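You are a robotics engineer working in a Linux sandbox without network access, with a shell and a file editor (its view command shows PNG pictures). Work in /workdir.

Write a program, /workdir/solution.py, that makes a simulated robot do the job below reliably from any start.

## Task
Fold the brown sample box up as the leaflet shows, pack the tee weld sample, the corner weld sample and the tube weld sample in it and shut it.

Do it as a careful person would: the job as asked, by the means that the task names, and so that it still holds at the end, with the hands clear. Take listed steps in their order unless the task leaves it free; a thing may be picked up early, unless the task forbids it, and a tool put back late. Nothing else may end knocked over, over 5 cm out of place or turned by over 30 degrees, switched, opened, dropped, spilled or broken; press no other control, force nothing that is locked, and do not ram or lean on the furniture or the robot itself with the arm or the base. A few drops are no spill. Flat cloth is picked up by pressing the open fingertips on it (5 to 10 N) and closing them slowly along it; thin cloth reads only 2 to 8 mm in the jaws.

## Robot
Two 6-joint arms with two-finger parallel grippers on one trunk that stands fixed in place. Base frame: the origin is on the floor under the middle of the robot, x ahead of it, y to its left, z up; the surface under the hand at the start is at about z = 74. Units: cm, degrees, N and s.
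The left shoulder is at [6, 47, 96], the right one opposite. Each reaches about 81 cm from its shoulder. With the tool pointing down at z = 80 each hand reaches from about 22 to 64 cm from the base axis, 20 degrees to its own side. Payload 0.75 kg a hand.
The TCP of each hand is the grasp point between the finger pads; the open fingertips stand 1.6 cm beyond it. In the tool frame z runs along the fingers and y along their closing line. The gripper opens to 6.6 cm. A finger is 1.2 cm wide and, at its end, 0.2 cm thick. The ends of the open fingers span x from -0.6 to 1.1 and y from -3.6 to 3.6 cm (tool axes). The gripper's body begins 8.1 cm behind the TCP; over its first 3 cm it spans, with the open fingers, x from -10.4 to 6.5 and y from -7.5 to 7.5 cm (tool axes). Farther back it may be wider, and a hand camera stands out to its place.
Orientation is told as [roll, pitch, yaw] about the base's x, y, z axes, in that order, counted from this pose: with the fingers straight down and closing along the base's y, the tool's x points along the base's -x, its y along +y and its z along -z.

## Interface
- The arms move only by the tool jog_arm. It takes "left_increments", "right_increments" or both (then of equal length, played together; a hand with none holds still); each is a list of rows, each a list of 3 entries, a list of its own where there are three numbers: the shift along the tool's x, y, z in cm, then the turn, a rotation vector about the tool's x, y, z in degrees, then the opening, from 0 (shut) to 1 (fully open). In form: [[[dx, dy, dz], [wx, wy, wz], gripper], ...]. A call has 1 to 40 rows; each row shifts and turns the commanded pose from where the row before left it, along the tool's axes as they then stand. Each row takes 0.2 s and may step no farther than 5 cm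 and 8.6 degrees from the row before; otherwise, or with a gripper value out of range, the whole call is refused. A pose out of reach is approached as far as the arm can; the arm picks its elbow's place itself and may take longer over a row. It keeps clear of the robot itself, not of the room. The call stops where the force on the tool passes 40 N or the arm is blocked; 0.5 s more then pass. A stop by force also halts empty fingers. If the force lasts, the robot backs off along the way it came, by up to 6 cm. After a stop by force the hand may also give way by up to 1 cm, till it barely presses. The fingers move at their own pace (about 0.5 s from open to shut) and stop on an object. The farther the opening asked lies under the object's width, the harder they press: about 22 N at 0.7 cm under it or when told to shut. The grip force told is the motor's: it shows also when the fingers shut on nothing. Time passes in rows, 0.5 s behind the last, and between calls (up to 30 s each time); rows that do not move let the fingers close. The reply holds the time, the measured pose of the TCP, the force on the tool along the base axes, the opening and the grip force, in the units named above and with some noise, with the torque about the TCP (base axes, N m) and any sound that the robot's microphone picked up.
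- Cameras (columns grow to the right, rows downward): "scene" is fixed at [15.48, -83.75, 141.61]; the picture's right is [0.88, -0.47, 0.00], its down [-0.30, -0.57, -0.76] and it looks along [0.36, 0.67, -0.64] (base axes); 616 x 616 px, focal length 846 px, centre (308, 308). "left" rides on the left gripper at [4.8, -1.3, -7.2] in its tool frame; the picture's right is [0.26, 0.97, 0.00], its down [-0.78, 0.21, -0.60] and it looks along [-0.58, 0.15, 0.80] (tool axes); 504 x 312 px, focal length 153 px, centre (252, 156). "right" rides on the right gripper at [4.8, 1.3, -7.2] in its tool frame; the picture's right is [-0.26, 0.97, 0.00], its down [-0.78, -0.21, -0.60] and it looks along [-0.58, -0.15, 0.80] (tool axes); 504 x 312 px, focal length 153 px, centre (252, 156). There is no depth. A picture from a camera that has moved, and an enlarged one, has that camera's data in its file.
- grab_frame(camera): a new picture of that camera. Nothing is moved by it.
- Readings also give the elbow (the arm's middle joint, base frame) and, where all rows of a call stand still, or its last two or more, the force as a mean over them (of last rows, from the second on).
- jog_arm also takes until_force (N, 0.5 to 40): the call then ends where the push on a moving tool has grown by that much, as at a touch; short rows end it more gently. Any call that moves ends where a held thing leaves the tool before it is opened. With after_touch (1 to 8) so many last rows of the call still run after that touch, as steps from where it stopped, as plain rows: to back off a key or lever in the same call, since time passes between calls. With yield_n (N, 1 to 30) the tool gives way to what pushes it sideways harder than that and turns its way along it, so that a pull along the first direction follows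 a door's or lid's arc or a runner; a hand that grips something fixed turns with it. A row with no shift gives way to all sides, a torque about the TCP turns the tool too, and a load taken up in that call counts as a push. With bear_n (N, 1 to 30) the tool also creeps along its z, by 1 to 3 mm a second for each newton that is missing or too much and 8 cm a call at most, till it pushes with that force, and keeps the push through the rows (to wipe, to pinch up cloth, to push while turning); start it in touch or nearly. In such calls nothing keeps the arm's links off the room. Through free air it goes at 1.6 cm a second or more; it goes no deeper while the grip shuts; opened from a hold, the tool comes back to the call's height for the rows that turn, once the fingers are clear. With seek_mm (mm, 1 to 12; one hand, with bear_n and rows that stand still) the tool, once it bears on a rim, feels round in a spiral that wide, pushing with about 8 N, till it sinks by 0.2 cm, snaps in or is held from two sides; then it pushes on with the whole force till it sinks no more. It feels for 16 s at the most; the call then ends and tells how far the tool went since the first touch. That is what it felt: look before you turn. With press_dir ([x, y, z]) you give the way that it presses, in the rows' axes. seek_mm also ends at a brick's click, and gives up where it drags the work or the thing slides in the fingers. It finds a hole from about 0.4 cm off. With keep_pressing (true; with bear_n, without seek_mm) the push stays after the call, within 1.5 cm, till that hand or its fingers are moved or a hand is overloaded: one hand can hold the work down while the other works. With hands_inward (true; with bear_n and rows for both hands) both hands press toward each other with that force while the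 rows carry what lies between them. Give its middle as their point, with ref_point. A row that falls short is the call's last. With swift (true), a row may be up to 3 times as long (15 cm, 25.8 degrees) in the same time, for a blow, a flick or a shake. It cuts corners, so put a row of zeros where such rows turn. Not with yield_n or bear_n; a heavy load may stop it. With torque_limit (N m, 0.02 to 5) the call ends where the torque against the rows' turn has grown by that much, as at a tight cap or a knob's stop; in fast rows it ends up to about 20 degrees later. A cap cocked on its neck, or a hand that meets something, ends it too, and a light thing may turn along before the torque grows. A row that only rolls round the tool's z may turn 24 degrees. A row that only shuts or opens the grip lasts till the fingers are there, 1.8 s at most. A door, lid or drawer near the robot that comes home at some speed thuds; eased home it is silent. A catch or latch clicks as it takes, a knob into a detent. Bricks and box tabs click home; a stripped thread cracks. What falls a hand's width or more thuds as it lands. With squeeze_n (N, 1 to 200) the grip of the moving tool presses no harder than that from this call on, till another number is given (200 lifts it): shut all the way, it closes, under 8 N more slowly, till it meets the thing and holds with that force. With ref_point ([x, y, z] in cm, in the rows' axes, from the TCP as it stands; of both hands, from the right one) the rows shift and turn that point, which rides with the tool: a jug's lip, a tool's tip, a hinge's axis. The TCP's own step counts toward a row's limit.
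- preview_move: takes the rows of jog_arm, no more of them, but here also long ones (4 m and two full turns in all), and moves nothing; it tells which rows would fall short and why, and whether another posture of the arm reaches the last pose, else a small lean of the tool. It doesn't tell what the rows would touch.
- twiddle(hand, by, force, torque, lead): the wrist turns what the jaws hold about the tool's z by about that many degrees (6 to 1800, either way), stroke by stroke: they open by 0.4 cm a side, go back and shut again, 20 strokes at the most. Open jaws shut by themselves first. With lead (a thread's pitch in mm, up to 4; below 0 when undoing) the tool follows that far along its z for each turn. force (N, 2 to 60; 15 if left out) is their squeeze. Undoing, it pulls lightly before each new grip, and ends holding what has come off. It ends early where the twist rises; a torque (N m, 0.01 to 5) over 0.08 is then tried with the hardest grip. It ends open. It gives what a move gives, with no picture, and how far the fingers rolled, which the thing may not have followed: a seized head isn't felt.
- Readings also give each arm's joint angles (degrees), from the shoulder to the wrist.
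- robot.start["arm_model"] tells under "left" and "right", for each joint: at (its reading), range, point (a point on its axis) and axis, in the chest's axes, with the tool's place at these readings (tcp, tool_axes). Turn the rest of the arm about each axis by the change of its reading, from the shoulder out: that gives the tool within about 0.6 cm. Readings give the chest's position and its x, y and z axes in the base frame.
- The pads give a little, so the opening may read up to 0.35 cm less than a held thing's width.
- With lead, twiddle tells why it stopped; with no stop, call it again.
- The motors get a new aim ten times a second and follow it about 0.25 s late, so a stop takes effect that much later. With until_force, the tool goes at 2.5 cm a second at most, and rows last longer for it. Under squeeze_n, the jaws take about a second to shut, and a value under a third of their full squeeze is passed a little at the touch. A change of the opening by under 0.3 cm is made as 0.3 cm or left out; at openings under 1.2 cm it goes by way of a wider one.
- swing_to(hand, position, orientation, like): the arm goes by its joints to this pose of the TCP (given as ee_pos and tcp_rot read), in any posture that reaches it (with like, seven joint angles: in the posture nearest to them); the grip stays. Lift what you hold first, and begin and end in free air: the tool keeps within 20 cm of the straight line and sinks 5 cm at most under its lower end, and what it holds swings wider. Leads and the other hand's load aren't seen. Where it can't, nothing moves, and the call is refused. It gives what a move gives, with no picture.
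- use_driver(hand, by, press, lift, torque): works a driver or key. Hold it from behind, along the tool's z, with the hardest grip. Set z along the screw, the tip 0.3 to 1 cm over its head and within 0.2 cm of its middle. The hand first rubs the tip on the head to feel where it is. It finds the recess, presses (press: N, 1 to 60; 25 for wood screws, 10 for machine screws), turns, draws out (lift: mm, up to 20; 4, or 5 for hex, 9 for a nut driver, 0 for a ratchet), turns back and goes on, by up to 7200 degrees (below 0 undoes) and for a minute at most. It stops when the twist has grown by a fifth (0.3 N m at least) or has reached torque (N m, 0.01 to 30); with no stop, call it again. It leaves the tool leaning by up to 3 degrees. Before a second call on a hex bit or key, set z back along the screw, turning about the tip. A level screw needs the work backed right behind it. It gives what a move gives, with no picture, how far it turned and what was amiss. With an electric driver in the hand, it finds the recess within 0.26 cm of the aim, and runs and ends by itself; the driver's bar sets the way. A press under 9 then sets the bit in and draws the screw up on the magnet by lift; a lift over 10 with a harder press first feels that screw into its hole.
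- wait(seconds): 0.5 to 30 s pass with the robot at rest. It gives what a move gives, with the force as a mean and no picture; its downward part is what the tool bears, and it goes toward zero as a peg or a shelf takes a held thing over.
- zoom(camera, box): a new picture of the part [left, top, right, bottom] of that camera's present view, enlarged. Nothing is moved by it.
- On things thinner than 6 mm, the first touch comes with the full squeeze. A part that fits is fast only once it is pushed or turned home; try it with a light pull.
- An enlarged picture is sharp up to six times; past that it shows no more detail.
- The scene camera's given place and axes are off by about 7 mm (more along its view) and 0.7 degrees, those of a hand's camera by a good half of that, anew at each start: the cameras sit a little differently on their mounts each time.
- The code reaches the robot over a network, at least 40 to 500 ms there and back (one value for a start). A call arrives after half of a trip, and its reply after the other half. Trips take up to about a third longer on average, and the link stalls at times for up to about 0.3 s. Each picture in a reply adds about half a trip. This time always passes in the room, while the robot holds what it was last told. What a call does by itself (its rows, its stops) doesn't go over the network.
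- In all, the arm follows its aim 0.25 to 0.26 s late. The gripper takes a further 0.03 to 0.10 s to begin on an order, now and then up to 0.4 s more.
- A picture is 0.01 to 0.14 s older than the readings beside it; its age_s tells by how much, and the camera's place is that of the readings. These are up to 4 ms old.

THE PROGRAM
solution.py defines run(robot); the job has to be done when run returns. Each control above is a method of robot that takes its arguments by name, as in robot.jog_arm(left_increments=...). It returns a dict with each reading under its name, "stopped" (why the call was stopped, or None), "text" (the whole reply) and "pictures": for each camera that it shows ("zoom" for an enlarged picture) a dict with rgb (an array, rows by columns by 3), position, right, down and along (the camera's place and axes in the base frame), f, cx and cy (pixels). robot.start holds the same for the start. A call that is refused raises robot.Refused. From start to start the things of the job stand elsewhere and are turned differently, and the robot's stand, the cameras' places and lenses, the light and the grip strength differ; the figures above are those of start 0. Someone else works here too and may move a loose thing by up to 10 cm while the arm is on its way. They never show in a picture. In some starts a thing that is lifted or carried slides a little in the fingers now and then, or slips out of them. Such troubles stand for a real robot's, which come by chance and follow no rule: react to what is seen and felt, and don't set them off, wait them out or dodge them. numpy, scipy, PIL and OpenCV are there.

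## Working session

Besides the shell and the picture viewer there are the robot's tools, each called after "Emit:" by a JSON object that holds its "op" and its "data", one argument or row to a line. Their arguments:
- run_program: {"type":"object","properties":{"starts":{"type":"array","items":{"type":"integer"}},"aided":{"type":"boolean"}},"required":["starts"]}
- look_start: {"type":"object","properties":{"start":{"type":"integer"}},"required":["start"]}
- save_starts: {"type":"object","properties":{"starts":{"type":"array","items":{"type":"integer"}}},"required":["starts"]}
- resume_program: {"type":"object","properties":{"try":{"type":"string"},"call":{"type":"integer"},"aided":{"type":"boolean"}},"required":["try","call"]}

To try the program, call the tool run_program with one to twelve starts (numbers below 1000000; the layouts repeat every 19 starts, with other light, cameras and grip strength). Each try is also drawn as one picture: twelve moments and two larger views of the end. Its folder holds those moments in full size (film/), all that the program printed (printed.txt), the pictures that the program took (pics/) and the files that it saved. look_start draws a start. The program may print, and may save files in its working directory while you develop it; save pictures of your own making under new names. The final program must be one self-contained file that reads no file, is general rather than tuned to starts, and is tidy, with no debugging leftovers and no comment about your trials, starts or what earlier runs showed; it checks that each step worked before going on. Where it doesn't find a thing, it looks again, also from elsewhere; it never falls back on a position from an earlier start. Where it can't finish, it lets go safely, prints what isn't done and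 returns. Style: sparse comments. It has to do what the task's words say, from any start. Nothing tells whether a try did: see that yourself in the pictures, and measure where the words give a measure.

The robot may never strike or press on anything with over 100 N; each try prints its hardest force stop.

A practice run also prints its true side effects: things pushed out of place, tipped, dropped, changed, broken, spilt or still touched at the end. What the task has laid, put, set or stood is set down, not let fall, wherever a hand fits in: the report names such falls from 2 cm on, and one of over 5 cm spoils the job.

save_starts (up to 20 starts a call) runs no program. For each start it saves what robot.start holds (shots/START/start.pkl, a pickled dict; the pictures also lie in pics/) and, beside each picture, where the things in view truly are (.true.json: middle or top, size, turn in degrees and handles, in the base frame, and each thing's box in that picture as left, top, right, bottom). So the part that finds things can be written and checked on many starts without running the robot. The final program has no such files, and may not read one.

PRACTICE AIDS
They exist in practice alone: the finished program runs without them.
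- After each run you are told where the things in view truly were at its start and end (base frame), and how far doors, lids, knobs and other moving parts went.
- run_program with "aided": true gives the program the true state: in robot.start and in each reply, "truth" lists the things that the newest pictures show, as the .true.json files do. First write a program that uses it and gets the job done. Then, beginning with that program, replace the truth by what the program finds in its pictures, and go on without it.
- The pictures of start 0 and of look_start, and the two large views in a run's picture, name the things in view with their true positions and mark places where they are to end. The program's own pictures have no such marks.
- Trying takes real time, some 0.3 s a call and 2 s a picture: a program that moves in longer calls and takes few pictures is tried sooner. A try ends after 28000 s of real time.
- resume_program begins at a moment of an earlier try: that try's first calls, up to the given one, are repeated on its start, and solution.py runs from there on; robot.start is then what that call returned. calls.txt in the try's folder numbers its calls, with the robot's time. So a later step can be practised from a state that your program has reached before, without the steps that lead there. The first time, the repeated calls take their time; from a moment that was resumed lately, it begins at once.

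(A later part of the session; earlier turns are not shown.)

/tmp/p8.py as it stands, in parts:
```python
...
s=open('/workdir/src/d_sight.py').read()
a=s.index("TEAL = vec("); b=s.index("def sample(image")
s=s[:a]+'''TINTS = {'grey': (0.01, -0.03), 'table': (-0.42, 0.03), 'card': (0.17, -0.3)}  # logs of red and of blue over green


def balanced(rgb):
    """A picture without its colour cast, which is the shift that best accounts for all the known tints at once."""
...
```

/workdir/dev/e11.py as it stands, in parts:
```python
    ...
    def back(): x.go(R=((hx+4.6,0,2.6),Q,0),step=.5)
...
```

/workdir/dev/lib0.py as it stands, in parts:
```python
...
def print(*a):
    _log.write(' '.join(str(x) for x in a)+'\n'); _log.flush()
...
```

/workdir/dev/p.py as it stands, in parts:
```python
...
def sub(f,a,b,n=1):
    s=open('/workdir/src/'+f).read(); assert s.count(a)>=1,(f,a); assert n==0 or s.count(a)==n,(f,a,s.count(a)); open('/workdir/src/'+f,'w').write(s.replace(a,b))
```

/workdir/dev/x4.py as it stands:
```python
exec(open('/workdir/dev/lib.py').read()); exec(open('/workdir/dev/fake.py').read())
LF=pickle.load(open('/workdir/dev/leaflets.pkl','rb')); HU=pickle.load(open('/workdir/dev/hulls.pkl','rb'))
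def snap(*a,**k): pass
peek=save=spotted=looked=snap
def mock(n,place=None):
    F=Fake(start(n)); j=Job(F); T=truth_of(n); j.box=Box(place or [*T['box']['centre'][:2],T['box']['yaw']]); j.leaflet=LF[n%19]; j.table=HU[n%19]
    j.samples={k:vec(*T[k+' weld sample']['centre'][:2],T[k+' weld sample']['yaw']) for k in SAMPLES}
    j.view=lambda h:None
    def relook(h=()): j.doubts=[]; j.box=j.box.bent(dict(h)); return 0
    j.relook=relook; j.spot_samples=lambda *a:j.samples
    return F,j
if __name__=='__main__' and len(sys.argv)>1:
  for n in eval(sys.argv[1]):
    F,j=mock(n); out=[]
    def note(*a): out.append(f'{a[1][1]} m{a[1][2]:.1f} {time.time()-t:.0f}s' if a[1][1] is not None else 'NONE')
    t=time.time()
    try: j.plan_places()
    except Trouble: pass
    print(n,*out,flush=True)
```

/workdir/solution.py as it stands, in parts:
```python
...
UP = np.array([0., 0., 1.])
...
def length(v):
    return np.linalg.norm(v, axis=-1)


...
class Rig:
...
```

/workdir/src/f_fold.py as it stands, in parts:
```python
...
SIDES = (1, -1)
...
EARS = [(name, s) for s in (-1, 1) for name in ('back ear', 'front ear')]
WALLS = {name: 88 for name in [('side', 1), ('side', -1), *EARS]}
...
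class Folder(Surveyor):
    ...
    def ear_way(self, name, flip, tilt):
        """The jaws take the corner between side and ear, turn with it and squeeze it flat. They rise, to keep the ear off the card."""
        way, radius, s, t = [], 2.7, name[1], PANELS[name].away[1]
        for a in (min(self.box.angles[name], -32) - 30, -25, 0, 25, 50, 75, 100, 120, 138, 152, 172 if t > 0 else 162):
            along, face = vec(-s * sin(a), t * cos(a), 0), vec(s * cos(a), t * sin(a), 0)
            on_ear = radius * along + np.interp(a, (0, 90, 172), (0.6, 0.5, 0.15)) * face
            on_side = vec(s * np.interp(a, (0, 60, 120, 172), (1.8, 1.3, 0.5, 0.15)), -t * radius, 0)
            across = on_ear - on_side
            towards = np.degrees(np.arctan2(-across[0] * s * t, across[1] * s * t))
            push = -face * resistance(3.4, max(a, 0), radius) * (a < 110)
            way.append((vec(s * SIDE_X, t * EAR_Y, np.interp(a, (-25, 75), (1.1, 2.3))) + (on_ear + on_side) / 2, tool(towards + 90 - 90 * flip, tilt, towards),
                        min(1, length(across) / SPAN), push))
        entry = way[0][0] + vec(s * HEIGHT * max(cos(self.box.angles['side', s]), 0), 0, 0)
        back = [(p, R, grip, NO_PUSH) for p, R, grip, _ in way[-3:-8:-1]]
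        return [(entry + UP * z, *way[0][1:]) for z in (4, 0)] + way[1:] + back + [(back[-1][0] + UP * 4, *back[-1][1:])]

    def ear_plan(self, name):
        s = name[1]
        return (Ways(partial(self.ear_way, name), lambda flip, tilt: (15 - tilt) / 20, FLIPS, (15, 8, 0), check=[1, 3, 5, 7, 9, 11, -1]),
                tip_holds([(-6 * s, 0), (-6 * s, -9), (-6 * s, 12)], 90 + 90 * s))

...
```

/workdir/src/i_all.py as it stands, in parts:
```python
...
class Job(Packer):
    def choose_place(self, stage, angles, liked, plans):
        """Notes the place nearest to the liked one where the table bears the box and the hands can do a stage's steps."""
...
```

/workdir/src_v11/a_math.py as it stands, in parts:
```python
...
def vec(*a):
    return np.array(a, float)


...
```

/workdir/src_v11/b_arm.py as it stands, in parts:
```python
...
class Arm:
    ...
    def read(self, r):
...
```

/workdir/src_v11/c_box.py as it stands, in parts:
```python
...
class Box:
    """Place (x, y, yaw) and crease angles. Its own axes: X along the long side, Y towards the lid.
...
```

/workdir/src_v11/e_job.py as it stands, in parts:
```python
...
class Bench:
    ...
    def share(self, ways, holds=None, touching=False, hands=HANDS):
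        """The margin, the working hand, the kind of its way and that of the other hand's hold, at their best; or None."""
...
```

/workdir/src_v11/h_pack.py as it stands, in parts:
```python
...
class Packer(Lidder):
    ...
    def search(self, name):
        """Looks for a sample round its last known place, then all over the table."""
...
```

View /tmp/m.png

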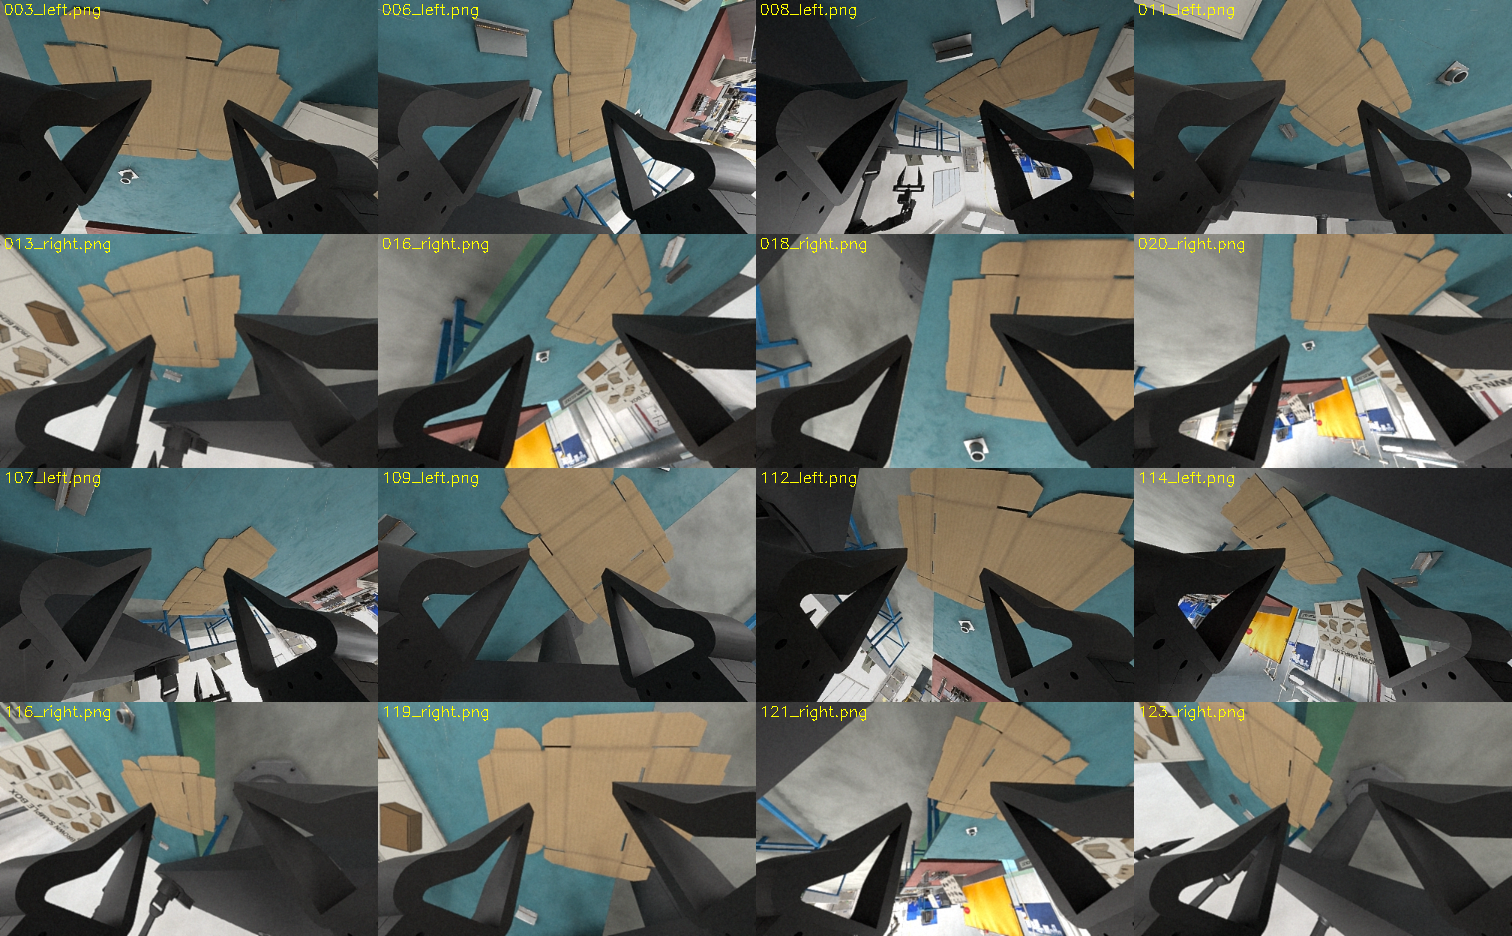

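```bash
cd /workdir; cat > dev/x54.py <<'E'
import sys
args=sys.argv[1:]; sys.argv=sys.argv[:1]
exec(open('/workdir/dev/x4.py').read())
if len(args)>1:
    for _f in sorted(glob.glob(f'/workdir/{args[1]}/*.py')): exec(compile(open(_f).read(),_f,'exec'))
for n in eval(args[0]):
    F,j=mock(n); out=[]
    def note(*a): out.append(f'{a[2][0]:.2f} {a[2][1]}')
    t=time.time()
    j.choose_place('ears', {**WALLS, **dict.fromkeys(EARS, -30)}, vec(37.5, -5, -42),[partial(j.side_plan, s) for s in SIDES] + [partial(j.ear_plan, name) for name in EARS])
    j.box=Box(j.places['ears'],{**WALLS, **dict.fromkeys(EARS, -30)})
    c=j.share(*j.ear_plan(('front ear',-1)))
    print(n,*out,round(c[0],2),c[2:],f'{time.time()-t:.0f}s',flush=True)
E
(python3 dev/x54.py "range(19)" > /tmp/a.txt & python3 dev/x54.py "range(19)" src_v11 > /tmp/b.txt; wait); paste -d'|' /tmp/a.txt /tmp/b.txt; cat dev/quiet.py
```

```text
0 1.09 [ 37.5  -5.  -42. ] 1.66 ((1, 0), ((6, -9), 26, 30, 0)) 7s|0 1.09 [ 37.5  -5.  -42. ] 1.75 ((1, 0), ((6, -9), 26, 30, 0)) 8s
1 1.09 [ 37.5  -5.  -42. ] 1.66 ((1, 0), ((6, 12), 26, -60, 0)) 5s|1 1.09 [ 37.5  -5.  -42. ] 1.75 ((1, 0), ((6, 12), 26, -60, 0)) 6s
2 1.09 [ 37.5  -5.  -42. ] 1.66 ((1, 0), ((6, 12), 26, -60, 0)) 6s|2 1.09 [ 37.5  -5.  -42. ] 1.75 ((1, 0), ((6, 12), 26, -60, 0)) 6s
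3 1.09 [ 37.5  -5.  -42. ] 1.66 ((1, 0), ((6, -9), 26, 30, 0)) 5s|3 1.09 [ 37.5  -5.  -42. ] 1.75 ((1, 0), ((6, -9), 26, 30, 0)) 6s
4 1.09 [ 37.5  -5.  -42. ] 1.66 ((1, 0), ((6, 12), 26, -60, 0)) 5s|4 1.09 [ 37.5  -5.  -42. ] 1.75 ((1, 0), ((6, 12), 26, -60, 0)) 6s
5 1.09 [ 37.5  -5.  -42. ] 1.66 ((1, 0), ((6, 12), 26, -60, 0)) 5s|5 1.09 [ 37.5  -5.  -42. ] 1.75 ((1, 0), ((6, 12), 26, -60, 0)) 6s
6 1.09 [ 37.5  -5.  -42. ] 1.66 ((1, 0), ((6, 12), 26, -60, 0)) 6s|6 1.09 [ 37.5  -5.  -42. ] 1.75 ((1, 0), ((6, 12), 26, -60, 0)) 6s
7 0.79 [ 37.5  -5.  -48. ] 1.79 ((1, 0), ((6, -9), 26, 30, 0)) 7s|7 0.79 [ 37.5  -5.  -48. ] 1.88 ((1, 0), ((6, 12), 26, -60, 0)) 7s
8 1.09 [ 37.5  -5.  -42. ] 1.66 ((1, 0), ((6, -9), 26, 30, 0)) 7s|8 1.09 [ 37.5  -5.  -42. ] 1.75 ((1, 0), ((6, -9), 26, 30, 0)) 7s
9 0.45 [ 37.5  -5.  -36. ] 1.68 ((1, 0), ((6, -9), 26, 30, 0)) 7s|9 0.45 [ 37.5  -5.  -36. ] 1.79 ((1, 0), ((6, -9), 26, 30, 0)) 7s
10 0.14 [ 37.5  -0.5 -54. ] 1.61 ((1, 8), ((6, 0), 12, -90, 315)) 3s|10 0.14 [ 37.5  -0.5 -54. ] 1.68 ((1, 8), ((6, 0), 12, -90, 315)) 3s
11 1.09 [ 37.5  -5.  -42. ] 1.66 ((1, 0), ((6, 12), 26, -60, 0)) 5s|11 1.09 [ 37.5  -5.  -42. ] 1.75 ((1, 0), ((6, 12), 26, -60, 0)) 5s
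12 1.09 [ 37.5  -5.  -42. ] 1.66 ((1, 0), ((6, -9), 26, 30, 0)) 6s|12 1.09 [ 37.5  -5.  -42. ] 1.75 ((1, 0), ((6, -9), 26, 30, 0)) 6s
13 1.09 [ 37.5  -5.  -42. ] 1.66 ((1, 0), ((6, -9), 26, 30, 0)) 4s|13 1.09 [ 37.5  -5.  -42. ] 1.75 ((1, 0), ((6, -9), 26, 30, 0)) 4s
14 0.79 [ 37.5  -5.  -48. ] 1.79 ((1, 0), ((6, -9), 26, 30, 0)) 7s|14 0.79 [ 37.5  -5.  -48. ] 1.88 ((1, 0), ((6, 12), 26, -60, 0)) 7s
15 1.09 [ 37.5  -5.  -42. ] 1.66 ((1, 0), ((6, -9), 26, 30, 0)) 4s|15 1.09 [ 37.5  -5.  -42. ] 1.75 ((1, 0), ((6, -9), 26, 30, 0)) 4s
16 1.09 [ 37.5  -5.  -42. ] 1.66 ((1, 0), ((6, -9), 26, 30, 0)) 6s|16 1.09 [ 37.5  -5.  -42. ] 1.75 ((1, 0), ((6, -9), 26, 30, 0)) 6s
17 0.79 [ 37.5  -5.  -48. ] 1.79 ((1, 0), ((6, 12), 26, -60, 0)) 7s|17 0.79 [ 37.5  -5.  -48. ] 1.88 ((1, 0), ((6, 12), 26, -60, 0)) 6s
18 1.09 [ 37.5  -5.  -42. ] 1.66 ((1, 0), ((6, -9), 26, 30, 0)) 4s|18 1.09 [ 37.5  -5.  -42. ] 1.75 ((1, 0), ((6, -9), 26, 30, 0)) 4s

def snap(j,p=(0,0,2),half=18,tag='',*vals): note('  snap',stamp(j),tag,*vals)
def peek(j,tag,*vals): note('  peek',stamp(j),tag,*vals)
```

```bash
cd /workdir; cat > dev/x55.py <<'E'
import glob,re,sys,collections
by=collections.defaultdict(list)
for f in sorted(glob.glob('/workdir/runs/*/log.txt')):
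    if int(f.split('/')[3].split('_')[0])<95: continue
    L=open(f).read().split('\n')
    for i,l in enumerate(L):
        if l.startswith('STEP fold an ear') and L[i+1].startswith('share'):
            j=i+1
            while j<len(L) and not L[j].startswith(('STEP','drag','CHECK')): j+=1
            B=L[i:j]; m=re.search(r"share \(\(([\d.]+)\), '(\w+)', \((-?\d), (\d+)\), (.*)\)",L[i+1]); fl=[b for b in B if ' flat ' in b]
            if not fl or '=' in fl[0].split('flat')[1].split()[0]: continue
            front=float(fl[0].split('flat')[1].split()[0])>1
            by[m.group(2),front,m.group(5)].append((float(m.group(1)),any('TEXT' in b for b in B)))
for k,v in sorted(by.items()):
    if len(v)>3 or any(x[1] for x in v): print(k,len(v),'guard',[round(x[0],1) for x in v if x[1]],'margins',round(min(x[0] for x in v),1),round(max(x[0] for x in v),1))
E
python3 dev/x55.py
```

```text
('left', False, '((6, -9), 12, -90, 0)') 41 guard [] margins 2.6 3.0
('left', False, '((6, 0), 12, -90, 0)') 22 guard [] margins 1.6 2.1
('left', False, '((6, 0), 12, -90, 270)') 6 guard [] margins 2.2 3.0
('left', False, '((6, 0), 12, 90, 45)') 4 guard [2.0] margins 1.8 2.0
('left', False, '((6, 12), 26, -90, 315)') 4 guard [] margins 2.2 2.2
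('left', True, '((6, -9), 26, -30, 45)') 7 guard [] margins 2.7 3.0
('left', True, '((6, -9), 26, 30, 0)') 5 guard [] margins 1.4 1.8
('left', True, '((6, -9), 40, -60, 0)') 8 guard [] margins 2.1 2.6
('left', True, '((6, 0), 12, -90, 270)') 6 guard [] margins 0.7 2.0
('left', True, '((6, 12), 26, -60, 0)') 10 guard [] margins 0.9 2.0
('left', True, '((6, 12), 26, -90, 0)') 21 guard [1.8, 1.9, 2.0] margins 1.6 2.9
('left', True, '((6, 12), 26, -90, 315)') 5 guard [2.0, 2.2] margins 1.5 2.8
('right', False, '((-6, 0), 12, -30, 0)') 15 guard [] margins 0.7 1.8
('right', False, '((-6, 12), 12, -90, 0)') 7 guard [] margins 0.7 1.5
('right', False, '((-6, 12), 12, 30, 0)') 7 guard [] margins 1.8 2.2
('right', False, '((-6, 12), 26, -60, 0)') 19 guard [] margins 2.2 3.0
('right', False, '((-6, 12), 26, -90, 0)') 23 guard [] margins 2.0 3.0
('right', True, '((-6, 12), 12, -90, 0)') 23 guard [] margins 2.6 3.0
('right', True, '((-6, 12), 12, 30, 0)') 6 guard [] margins 3.0 3.0
('right', True, '((-6, 12), 26, -60, 0)') 17 guard [] margins 3.0 3.0
('right', True, '((-6, 12), 26, -90, 0)') 19 guard [] margins 2.8 3.0
```

```bash
cd /workdir; cat > /tmp/p3.py <<'E'
exec(open('/workdir/dev/p.py').read())
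sub('f_fold.py',"back + [(back[-1][0] + UP * 4, *back[-1][1:])]","back + [(back[-1][0] + vec(2.5 * s, 0, 4), *back[-1][1:])]")
E
python3 /tmp/p3.py; python3 dev/x54.py "[0,7,9,10]"; cat >> dev/quiet.py <<'E'
_take=Rig.take
def _t(s,r):
    _take(s,r); F={h:round(float(length(a.force))) for h,a in s.arms.items() if length(a.force)>30}
    if F and hasattr(s.robot,'n'): note('  FORCE',s.robot.n,F,[f.name for f in traceback.extract_stack() if f.name not in('play','move','go','_t','wait')][-2:])
Rig.take=_t
E
sh dev/mk.sh "" "" dev/quiet.py; tail -3 solution.py | cut -c1-100
```

```text
0 1.09 [ 37.5  -5.  -42. ] 1.66 ((1, 0), ((6, -9), 26, 30, 0)) 6s
7 0.79 [ 37.5  -5.  -48. ] 1.79 ((1, 0), ((6, -9), 26, 30, 0)) 7s
9 0.45 [ 37.5  -5.  -36. ] 1.68 ((1, 0), ((6, -9), 26, 30, 0)) 7s
10 0.14 [ 37.5  -0.5 -54. ] 1.61 ((1, 8), ((6, 0), 12, -90, 315)) 3s
Rig.take=_t
UNTIL=''
STATE=None
```

Emit:
{"op": "run_program", "data": {
  "starts": [2013,2010,3000,3001,3002,3003,3004,3005,3006,3007,3010,3011],
  "aided": true
}}

```text
start 2013: the program ran to its end; ended at 779 s after 474 calls; force stops 0; side effects: none; picture: runs/118_start2013/film.png
truly, at the start (base frame, cm): brown sample box middle [45.4, 10.1, 74.1], turned -32.0 degrees; tee weld sample middle [32.9, 24.7, 75.0], turned -150.0 degrees; brown sample box inside top [45.5, 10.3, 74.3], turned -32.0 degrees; corner weld sample middle [36.7, 33.1, 75.0], turned -38.0 degrees; tube weld sample middle [59.5, -7.3, 75.0], turned 172.0 degrees; brown sample box left lid wing middle [44.9, 28.2, 74.1], turned to 0.0 degrees (shut 90.0, open 0.0); brown sample box left back ear middle [40.1, 22.4, 74.1], turned to 0.0 degrees (shut 90.0, open 0.0); brown sample box left side middle [36.0,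 16.1, 74.1], turned to 0.0 degrees (shut 90.0, open 0.0); brown sample box inner wall middle [38.9, -0.1, 74.1], turned to 0.0 degrees (shut 90.0, open 0.0); brown sample box wall top middle [40.1, 1.8, 74.1], turned to -0.0 degrees (shut 90.0, open 0.0); brown sample box left front ear middle [31.9, 9.5, 74.1], turned to -0.0 degrees (shut 90.0, open 0.0); brown sample box lid middle [53.3, 22.6, 74.1], turned to -0.0 degrees (shut 90.0, open 0.0); brown sample box front wall middle [41.3, 3.7, 74.1], turned to -0.0 degrees (shut 90.0, open 0.0); brown sample box back wall middle [49.5, 16.6, 74.1], turned to -0.0 degrees (shut 90.0, open 0.0); brown sample box lid flap middle [56.8, 28.2, 74.1], turned to 0.0 degrees (shut 90.0, open 0.0); brown sample box right front ear middle [50.7, -2.3, 74.1], turned to -0.0 degrees (shut 90.0, open 0.0)
truly, at the end (base frame, cm): brown sample box inside top [37.5, -1.4, 74.3], turned -37.0 degrees; brown sample box wall top middle [34.1, -5.8, 78.1], turned to 80.8 degrees (shut 90.0, open 0.0); brown sample box front wall middle [33.9, -6.1, 76.1], turned to 89.3 degrees (shut 90.0, open 0.0); brown sample box inner wall middle [34.4, -5.5, 76.2], turned to 98.0 degrees (shut 90.0, open 0.0); brown sample box lid flap middle [34.7, -5.2, 76.1], turned to 84.1 degrees (shut 90.0, open 0.0); brown sample box left side middle [30.2, 4.0, 76.1], turned to 91.6 degrees (shut 90.0, open 0.0); brown sample box right side middle [44.6, -7.1, 76.1], turned to 91.8 degrees (shut 90.0, open 0.0); brown sample box lid middle [37.8, -1.0, 77.8], turned to 95.3 degrees (shut 90.0, open 0.0); brown sample box back wall middle [40.9, 3.0, 76.1], turned to 87.1 degrees (shut 90.0, open 0.0)
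truly, parts that move: brown sample box left lid wing turns from 90 (shut) to 0 (open) degrees: 0 at the start, 0 to 171 on the way, 97.2 at the end; brown sample box left back ear turns from 90 (shut) to 0 (open) degrees: 0 at the start, -72.3 to 172 on the way, 93.9 at the end; brown sample box left side turns from 90 (shut) to 0 (open) degrees: 0 at the start, 0 to 158.9 on the way, 91.6 at the end; brown sample box inner wall turns from 90 (shut) to 0 (open) degrees: 0 at the start, 0 to 110.3 on the way, 98 at the end; brown sample box wall top turns from 90 (shut) to 0 (open) degrees: -0 at the start, -0 to 98.9 on the way, 80.8 at the end; brown sample box left front ear turns from 90 (shut) to 0 (open) degrees: -0 at the start, -72.3 to 167.7 on the way, 89.5 at the end; brown sample box lid turns from 90 (shut) to 0 (open) degrees: -0 at the start, -3.6 to 95.3 on the way, 95.3 at the end; brown sample box front wall turns from 90 (shut) to 0 (open) degrees: -0 at the start, -0.2 to 91.6 on the way, 89.3 at the end

start 2010: the program ran to its end; ended at 864 s after 490 calls; force stops 0; side effects: none; picture: runs/118_start2010/film.png
truly, at the start (base frame, cm): brown sample box middle [40.6, -12.4, 74.1], turned -102.0 degrees; tee weld sample middle [41.3, 22.4, 75.0], turned 65.0 degrees; brown sample box inside top [40.7, -12.5, 74.3], turned -102.0 degrees; corner weld sample middle [41.3, 11.2, 75.0], turned -83.0 degrees; tube weld sample middle [30.3, -27.7, 75.0], turned 121.0 degrees; brown sample box left front ear middle [35.3, 0.0, 74.1], turned to -0.0 degrees (shut 90.0, open 0.0); brown sample box left side middle [42.9, -1.6, 74.1], turned to 0.0 degrees (shut 90.0, open 0.0); brown sample box right side middle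 [38.2, -23.3, 74.1], turned to 0.0 degrees (shut 90.0, open 0.0); brown sample box right front ear middle [30.7, -21.7, 74.1], turned to -0.0 degrees (shut 90.0, open 0.0); brown sample box front wall middle [33.1, -10.9, 74.1], turned to -0.0 degrees (shut 90.0, open 0.0); brown sample box right back ear middle [45.6, -24.9, 74.1], turned to 0.0 degrees (shut 90.0, open 0.0); brown sample box wall top middle [30.9, -10.4, 74.1], turned to -0.0 degrees (shut 90.0, open 0.0); brown sample box back wall middle [48.0, -14.0, 74.1], turned to -0.0 degrees (shut 90.0, open 0.0); brown sample box inner wall middle [28.7, -9.9, 74.1], turned to 0.0 degrees (shut 90.0, open 0.0); brown sample box left back ear middle [50.2, -3.2, 74.1], turned to 0.0 degrees (shut 90.0, open 0.0); brown sample box right lid wing middle [53.1, -25.4, 74.1], turned to 0.0 degrees (shut 90.0, open 0.0)
truly, at the end (base frame, cm): brown sample box inside top [35.1, -3.1, 74.3], turned -37.0 degrees; brown sample box wall top middle [31.8, -7.5, 78.1], turned to 81.2 degrees (shut 90.0, open 0.0); brown sample box front wall middle [31.6, -7.8, 76.1], turned to 89.3 degrees (shut 90.0, open 0.0); brown sample box inner wall middle [32.0, -7.2, 76.2], turned to 97.6 degrees (shut 90.0, open 0.0); brown sample box right side middle [42.3, -8.7, 76.1], turned to 90.0 degrees (shut 90.0, open 0.0); brown sample box lid middle [35.4, -2.7, 77.8], turned to 95.8 degrees (shut 90.0, open 0.0); brown sample box left side middle [27.7, 2.3, 76.1], turned to 89.7 degrees (shut 90.0, open 0.0); brown sample box back wall middle [38.4, 1.4, 76.1], turned to 87.0 degrees (shut 90.0, open 0.0)
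truly, parts that move: brown sample box left front ear turns from 90 (shut) to 0 (open) degrees: -0 at the start, -50.5 to 159.3 on the way, 89.5 at the end; brown sample box left side turns from 90 (shut) to 0 (open) degrees: 0 at the start, -0.2 to 151.9 on the way, 89.7 at the end; brown sample box right side turns from 90 (shut) to 0 (open) degrees: 0 at the start, -0.1 to 158.8 on the way, 90 at the end; brown sample box right front ear turns from 90 (shut) to 0 (open) degrees: -0 at the start, -72.3 to 165.1 on the way, 89.5 at the end; brown sample box front wall turns from 90 (shut) to 0 (open) degrees: -0 at the start, -0.3 to 91.2 on the way, 89.3 at the end; brown sample box right back ear turns from 90 (shut) to 0 (open) degrees: 0 at the start, -72.3 to 172 on the way, 93.6 at the end; brown sample box wall top turns from 90 (shut) to 0 (open) degrees: -0 at the start, -0 to 98 on the way, 81.2 at the end; brown sample box back wall turns from 90 (shut) to 0 (open) degrees: -0 at the start, -0.6 to 90.8 on the way, 87 at the end

start 3000: the program ran to its end; ended at 691 s after 434 calls; force stops 0; side effects: none; picture: runs/118_start3000/film.png
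truly, at the start (base frame, cm): brown sample box middle [41.0, 4.3, 74.1], turned -63.0 degrees; tee weld sample middle [35.3, 31.4, 75.0], turned -142.0 degrees; brown sample box inside top [41.2, 4.4, 74.3], turned -63.0 degrees; corner weld sample middle [29.1, 25.3, 75.0], turned -23.0 degrees; tube weld sample middle [61.0, -7.0, 75.0], turned 22.0 degrees; sample box leaflet middle [57.4, 48.3, 87.3], turned -51.0 degrees; brown sample box inner wall middle [30.2, -1.2, 74.1], turned to 0.0 degrees (shut 90.0, open 0.0); brown sample box wall top middle [32.2, -0.2, 74.1], turned to -0.0 degrees (shut 90.0, open 0.0); brown sample box front wall middle [34.2, 0.9, 74.1], turned to -0.0 degrees (shut 90.0, open 0.0); brown sample box left back ear middle [42.7, 17.6, 74.1], turned to 0.0 degrees (shut 90.0, open 0.0); brown sample box left lid wing middle [49.8, 20.1, 74.1], turned to 0.0 degrees (shut 90.0, open 0.0); brown sample box left front ear middle [29.1, 10.7, 74.1], turned to -0.0 degrees (shut 90.0, open 0.0); brown sample box right front ear middle [39.2, -9.1, 74.1], turned to -0.0 degrees (shut 90.0, open 0.0); brown sample box left side middle [36.0, 14.2, 74.1], turned to 0.0 degrees (shut 90.0, open 0.0); brown sample box right side middle [46.1, -5.6, 74.1], turned to 0.0 degrees (shut 90.0, open 0.0); brown sample box back wall middle [47.8, 7.8, 74.1], turned to -0.0 degrees (shut 90.0, open 0.0)
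truly, at the end (base frame, cm): brown sample box inside top [33.5, -0.2, 74.3], turned -38.0 degrees; brown sample box wall top middle [30.1, -4.6, 78.1], turned to 80.9 degrees (shut 90.0, open 0.0); brown sample box front wall middle [29.9, -4.8, 76.1], turned to 89.3 degrees (shut 90.0, open 0.0); brown sample box inner wall middle [30.3, -4.3, 76.2], turned to 97.9 degrees (shut 90.0, open 0.0); brown sample box left lid wing middle [26.9, 5.3, 76.4], turned to 97.2 degrees (shut 90.0, open 0.0); brown sample box left side middle [26.2, 5.2, 76.1], turned to 91.7 degrees (shut 90.0, open 0.0); brown sample box lid flap middle [30.6, -3.9, 76.0], turned to 83.5 degrees (shut 90.0, open 0.0); brown sample box right side middle [40.6, -5.9, 76.1], turned to 90.8 degrees (shut 90.0, open 0.0); brown sample box right lid wing middle [40.5, -5.1, 76.4], turned to 96.6 degrees (shut 90.0, open 0.0); brown sample box back wall middle [36.9, 4.2, 76.1], turned to 87.1 degrees (shut 90.0, open 0.0); sample box leaflet middle [57.4, 48.3, 87.3], turned -51.0 degrees; brown sample box lid middle [33.8, 0.2, 77.8], turned to 96.0 degrees (shut 90.0, open 0.0)
truly, parts that move: brown sample box inner wall turns from 90 (shut) to 0 (open) degrees: 0 at the start, 0 to 109.2 on the way, 97.9 at the end; brown sample box wall top turns from 90 (shut) to 0 (open) degrees: -0 at the start, -0 to 98.9 on the way, 80.9 at the end; brown sample box front wall turns from 90 (shut) to 0 (open) degrees: -0 at the start, -0 to 91.4 on the way, 89.3 at the end; brown sample box left back ear turns from 90 (shut) to 0 (open) degrees: 0 at the start, -66.7 to 172 on the way, 101.4 at the end; brown sample box left lid wing turns from 90 (shut) to 0 (open) degrees: 0 at the start, 0 to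 172 on the way, 97.2 at the end; brown sample box left front ear turns from 90 (shut) to 0 (open) degrees: -0 at the start, -66.7 to 167.7 on the way, 89.5 at the end; brown sample box right front ear turns from 90 (shut) to 0 (open) degrees: -0 at the start, -65.9 to 166.9 on the way, 89.5 at the end; brown sample box left side turns from 90 (shut) to 0 (open) degrees: 0 at the start, 0 to 156.9 on the way, 91.7 at the end

start 3001: the program ran to its end; ended at 822 s after 486 calls; force stops 0; side effects: none; picture: runs/118_start3001/film.png
truly, at the start (base frame, cm): brown sample box middle [45.4, 10.1, 74.1], turned -32.0 degrees; tee weld sample middle [32.9, 24.6, 75.0], turned -150.0 degrees; brown sample box inside top [45.5, 10.3, 74.3], turned -32.0 degrees; corner weld sample middle [36.7, 33.1, 75.0], turned -38.0 degrees; tube weld sample middle [59.5, -7.3, 75.0], turned 172.0 degrees; brown sample box left lid wing middle [44.9, 28.2, 74.1], turned to 0.0 degrees (shut 90.0, open 0.0); brown sample box left back ear middle [40.1, 22.4, 74.1], turned to 0.0 degrees (shut 90.0, open 0.0); brown sample box inner wall middle [38.9, -0.2, 74.1], turned to 0.0 degrees (shut 90.0, open 0.0); brown sample box wall top middle [40.1, 1.7, 74.1], turned to -0.0 degrees (shut 90.0, open 0.0); brown sample box left front ear middle [31.9, 9.5, 74.1], turned to -0.0 degrees (shut 90.0, open 0.0); brown sample box left side middle [36.0, 16.1, 74.1], turned to 0.0 degrees (shut 90.0, open 0.0); brown sample box front wall middle [41.4, 3.7, 74.1], turned to -0.0 degrees (shut 90.0, open 0.0); brown sample box lid middle [53.3, 22.6, 74.1], turned to -0.0 degrees (shut 90.0, open 0.0); brown sample box lid flap middle [56.8, 28.2, 74.1],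 turned to 0.0 degrees (shut 90.0, open 0.0); brown sample box back wall middle [49.5, 16.6, 74.1], turned to -0.0 degrees (shut 90.0, open 0.0); brown sample box right front ear middle [50.7, -2.3, 74.1], turned to -0.0 degrees (shut 90.0, open 0.0)
truly, at the end (base frame, cm): brown sample box inside top [37.9, -1.2, 74.3], turned -37.0 degrees; brown sample box wall top middle [34.6, -5.6, 78.1], turned to 80.1 degrees (shut 90.0, open 0.0); brown sample box front wall middle [34.4, -5.8, 76.1], turned to 89.3 degrees (shut 90.0, open 0.0); brown sample box inner wall middle [34.8, -5.3, 76.3], turned to 98.6 degrees (shut 90.0, open 0.0); brown sample box lid flap middle [35.1, -4.9, 76.7], turned to 86.7 degrees (shut 90.0, open 0.0); brown sample box left side middle [30.6, 4.2, 76.1], turned to 91.7 degrees (shut 90.0, open 0.0); brown sample box right side middle [45.1, -6.8, 76.1], turned to 91.1 degrees (shut 90.0, open 0.0); brown sample box right lid wing middle [44.9, -6.1, 76.7], turned to 95.0 degrees (shut 90.0, open 0.0); brown sample box lid middle [38.3, -0.7, 78.1], turned to 92.5 degrees (shut 90.0, open 0.0); brown sample box back wall middle [41.3, 3.3, 76.1], turned to 86.8 degrees (shut 90.0, open 0.0)
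truly, parts that move: brown sample box left lid wing turns from 90 (shut) to 0 (open) degrees: 0 at the start, 0 to 170.8 on the way, 97.1 at the end; brown sample box left back ear turns from 90 (shut) to 0 (open) degrees: 0 at the start, -72.4 to 172 on the way, 94.5 at the end; brown sample box inner wall turns from 90 (shut) to 0 (open) degrees: 0 at the start, 0 to 110.1 on the way, 98.6 at the end; brown sample box wall top turns from 90 (shut) to 0 (open) degrees: -0 at the start, -0 to 98.8 on the way, 80.1 at the end; brown sample box left front ear turns from 90 (shut) to 0 (open) degrees: -0 at the start, -72.4 to 170.3 on the way, 89.5 at the end; brown sample box left side turns from 90 (shut) to 0 (open) degrees: 0 at the start, 0 to 158.6 on the way, 91.7 at the end; brown sample box front wall turns from 90 (shut) to 0 (open) degrees: -0 at the start, -0.7 to 91.6 on the way, 89.3 at the end; brown sample box lid turns from 90 (shut) to 0 (open) degrees: -0 at the start, -3.7 to 93.5 on the way, 92.5 at the end
Trouble in trying to pack the tee sample: the tee sample is not in the jaws.

start 3002: the program ran to its end; ended at 1020 s after 583 calls; force stops 0; side effects: none; picture: runs/118_start3002/film.png
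truly, at the start (base frame, cm): brown sample box middle [51.7, -21.9, 74.1], turned 146.0 degrees; tee weld sample middle [28.5, -13.5, 75.0], turned 110.0 degrees; brown sample box inside top [51.6, -22.1, 74.3], turned 146.0 degrees; corner weld sample middle [38.0, 8.0, 75.0], turned 0.0 degrees; tube weld sample middle [26.1, -36.3, 75.0], turned -33.0 degrees; brown sample box lid flap middle [39.8, -39.7, 74.1], turned to 0.0 degrees (shut 90.0, open 0.0); brown sample box lid middle [43.5, -34.1, 74.1], turned to -0.0 degrees (shut 90.0, open 0.0); brown sample box right front ear middle [46.8, -9.3, 74.1], turned to -0.0 degrees (shut 90.0, open 0.0); brown sample box right lid wing middle [35.0, -28.7, 74.1], turned to 0.0 degrees (shut 90.0, open 0.0); brown sample box right side middle [42.5, -15.7, 74.1], turned to 0.0 degrees (shut 90.0, open 0.0); brown sample box back wall middle [47.4, -28.2, 74.1], turned to -0.0 degrees (shut 90.0, open 0.0); brown sample box left lid wing middle [51.7, -40.0, 74.1], turned to 0.0 degrees (shut 90.0, open 0.0); brown sample box right back ear middle [38.3, -22.0, 74.1], turned to 0.0 degrees (shut 90.0, open 0.0); brown sample box left back ear middle [56.7, -34.4, 74.1], turned to 0.0 degrees (shut 90.0, open 0.0); brown sample box front wall middle [56.0, -15.6, 74.1], turned to -0.0 degrees (shut 90.0, open 0.0); brown sample box wall top middle [57.2, -13.7, 74.1], turned to -0.0 degrees (shut 90.0, open 0.0)
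truly, at the end (base frame, cm): brown sample box middle [34.4, -2.0, 74.1], turned -30.0 degrees; brown sample box inside top [34.5, -1.8, 74.3], turned -30.0 degrees; brown sample box wall top middle [31.7, -6.7, 78.1], turned to 81.5 degrees (shut 90.0, open 0.0); brown sample box front wall middle [31.6, -6.9, 76.1], turned to 89.3 degrees (shut 90.0, open 0.0); brown sample box inner wall middle [31.9, -6.3, 76.2], turned to 97.3 degrees (shut 90.0, open 0.0); brown sample box right side middle [42.3, -6.5, 76.1], turned to 90.2 degrees (shut 90.0, open 0.0); brown sample box lid middle [34.7, -1.4, 77.8], turned to 95.7 degrees (shut 90.0, open 0.0); brown sample box left side middle [26.5, 2.5, 76.1], turned to 91.0 degrees (shut 90.0, open 0.0); brown sample box back wall middle [37.2, 3.0, 76.1], turned to 87.0 degrees (shut 90.0, open 0.0)
truly, parts that move: brown sample box lid flap turns from 90 (shut) to 0 (open) degrees: 0 at the start, 0 to 120.7 on the way, 83.7 at the end; brown sample box lid turns from 90 (shut) to 0 (open) degrees: -0 at the start, -2.2 to 95.7 on the way, 95.7 at the end; brown sample box right front ear turns from 90 (shut) to 0 (open) degrees: -0 at the start, -69.2 to 163.6 on the way, 89.5 at the end; brown sample box right lid wing turns from 90 (shut) to 0 (open) degrees: 0 at the start, 0 to 170.2 on the way, 97.2 at the end; brown sample box right side turns from 90 (shut) to 0 (open) degrees: 0 at the start, 0 to 157.9 on the way, 90.2 at the end; brown sample box back wall turns from 90 (shut) to 0 (open) degrees: -0 at the start, -1 to 91.2 on the way, 87 at the end; brown sample box left lid wing turns from 90 (shut) to 0 (open) degrees: 0 at the start, 0 to 172 on the way, 97.9 at the end; brown sample box right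 back ear turns from 90 (shut) to 0 (open) degrees: 0 at the start, -69.2 to 172 on the way, 89.8 at the end

start 3003: the program ran to its end; ended at 803 s after 501 calls; force stops 0; side effects: none; picture: runs/118_start3003/film.png
truly, at the start (base frame, cm): brown sample box middle [37.8, 7.5, 74.1], turned -41.0 degrees; tee weld sample middle [42.0, 33.8, 75.0], turned -104.0 degrees; brown sample box inside top [37.9, 7.7, 74.3], turned -41.0 degrees; corner weld sample middle [32.4, 24.4, 75.0], turned 0.0 degrees; tube weld sample middle [49.0, -17.0, 75.0], turned 41.0 degrees; brown sample box right front ear middle [41.1, -5.6, 74.1], turned to -0.0 degrees (shut 90.0, open 0.0); brown sample box inner wall middle [29.8, -1.6, 74.1], turned to 0.0 degrees (shut 90.0, open 0.0); brown sample box wall top middle [31.3, 0.1, 74.1], turned to -0.0 degrees (shut 90.0, open 0.0); brown sample box front wall middle [32.8, 1.8, 74.1], turned to -0.0 degrees (shut 90.0, open 0.0); brown sample box right side middle [46.2, 0.2, 74.1], turned to 0.0 degrees (shut 90.0, open 0.0); brown sample box left front ear middle [24.3, 9.0, 74.1], turned to -0.0 degrees (shut 90.0, open 0.0); brown sample box left lid wing middle [40.0, 25.5, 74.1], turned to 0.0 degrees (shut 90.0, open 0.0); brown sample box right back ear middle [51.1, 5.9, 74.1], turned to 0.0 degrees (shut 90.0, open 0.0); brown sample box left back ear middle [34.4, 20.5, 74.1], turned to 0.0 degrees (shut 90.0, open 0.0); brown sample box lid middle [47.5, 18.6, 74.1], turned to -0.0 degrees (shut 90.0, open 0.0); brown sample box back wall middle [42.8, 13.3, 74.1], turned to -0.0 degrees (shut 90.0, open 0.0)
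truly, at the end (base frame, cm): brown sample box middle [33.1, -0.3, 74.1], turned -39.0 degrees; brown sample box inside top [33.2, -0.2, 74.3], turned -39.0 degrees; brown sample box wall top middle [29.7, -4.5, 78.1], turned to 79.2 degrees (shut 90.0, open 0.0); brown sample box left side middle [26.0, 5.4, 76.1], turned to 89.8 degrees (shut 90.0, open 0.0); brown sample box front wall middle [29.5, -4.7, 76.1], turned to 89.3 degrees (shut 90.0, open 0.0); brown sample box inner wall middle [30.0, -4.2, 76.3], turned to 99.6 degrees (shut 90.0, open 0.0); brown sample box right side middle [40.2, -6.0, 76.1], turned to 89.8 degrees (shut 90.0, open 0.0); brown sample box right lid wing middle [40.1, -5.2, 76.3], turned to 96.2 degrees (shut 90.0, open 0.0); brown sample box back wall middle [36.7, 4.2, 76.1], turned to 87.1 degrees (shut 90.0, open 0.0); brown sample box lid middle [33.5, 0.3, 77.7], turned to 96.3 degrees (shut 90.0, open 0.0); sample box leaflet middle [61.2, 42.3, 87.3], turned -31.0 degrees
truly, parts that move: brown sample box right front ear turns from 90 (shut) to 0 (open) degrees: -0 at the start, -27.9 to 165.2 on the way, 89.5 at the end; brown sample box inner wall turns from 90 (shut) to 0 (open) degrees: 0 at the start, 0 to 111 on the way, 99.6 at the end; brown sample box wall top turns from 90 (shut) to 0 (open) degrees: -0 at the start, -0 to 98.4 on the way, 79.2 at the end; brown sample box front wall turns from 90 (shut) to 0 (open) degrees: -0 at the start, -0 to 91.6 on the way, 89.3 at the end; brown sample box right side turns from 90 (shut) to 0 (open) degrees: 0 at the start, 0 to 146.4 on the way, 89.8 at the end; brown sample box left front ear turns from 90 (shut) to 0 (open) degrees: -0 at the start, -68.3 to 164.4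 on the way, 89.5 at the end; brown sample box left lid wing turns from 90 (shut) to 0 (open) degrees: 0 at the start, 0 to 168.2 on the way, 94.2 at the end; brown sample box right back ear turns from 90 (shut) to 0 (open) degrees: 0 at the start, -27.9 to 172 on the way, 92.3 at the end
Trouble in trying to fold the wings and the flap: the hands cannot get at the box.

start 3004: the program ran to its end; ended at 744 s after 480 calls; force stops 0; side effects: none; picture: runs/118_start3004/film.png
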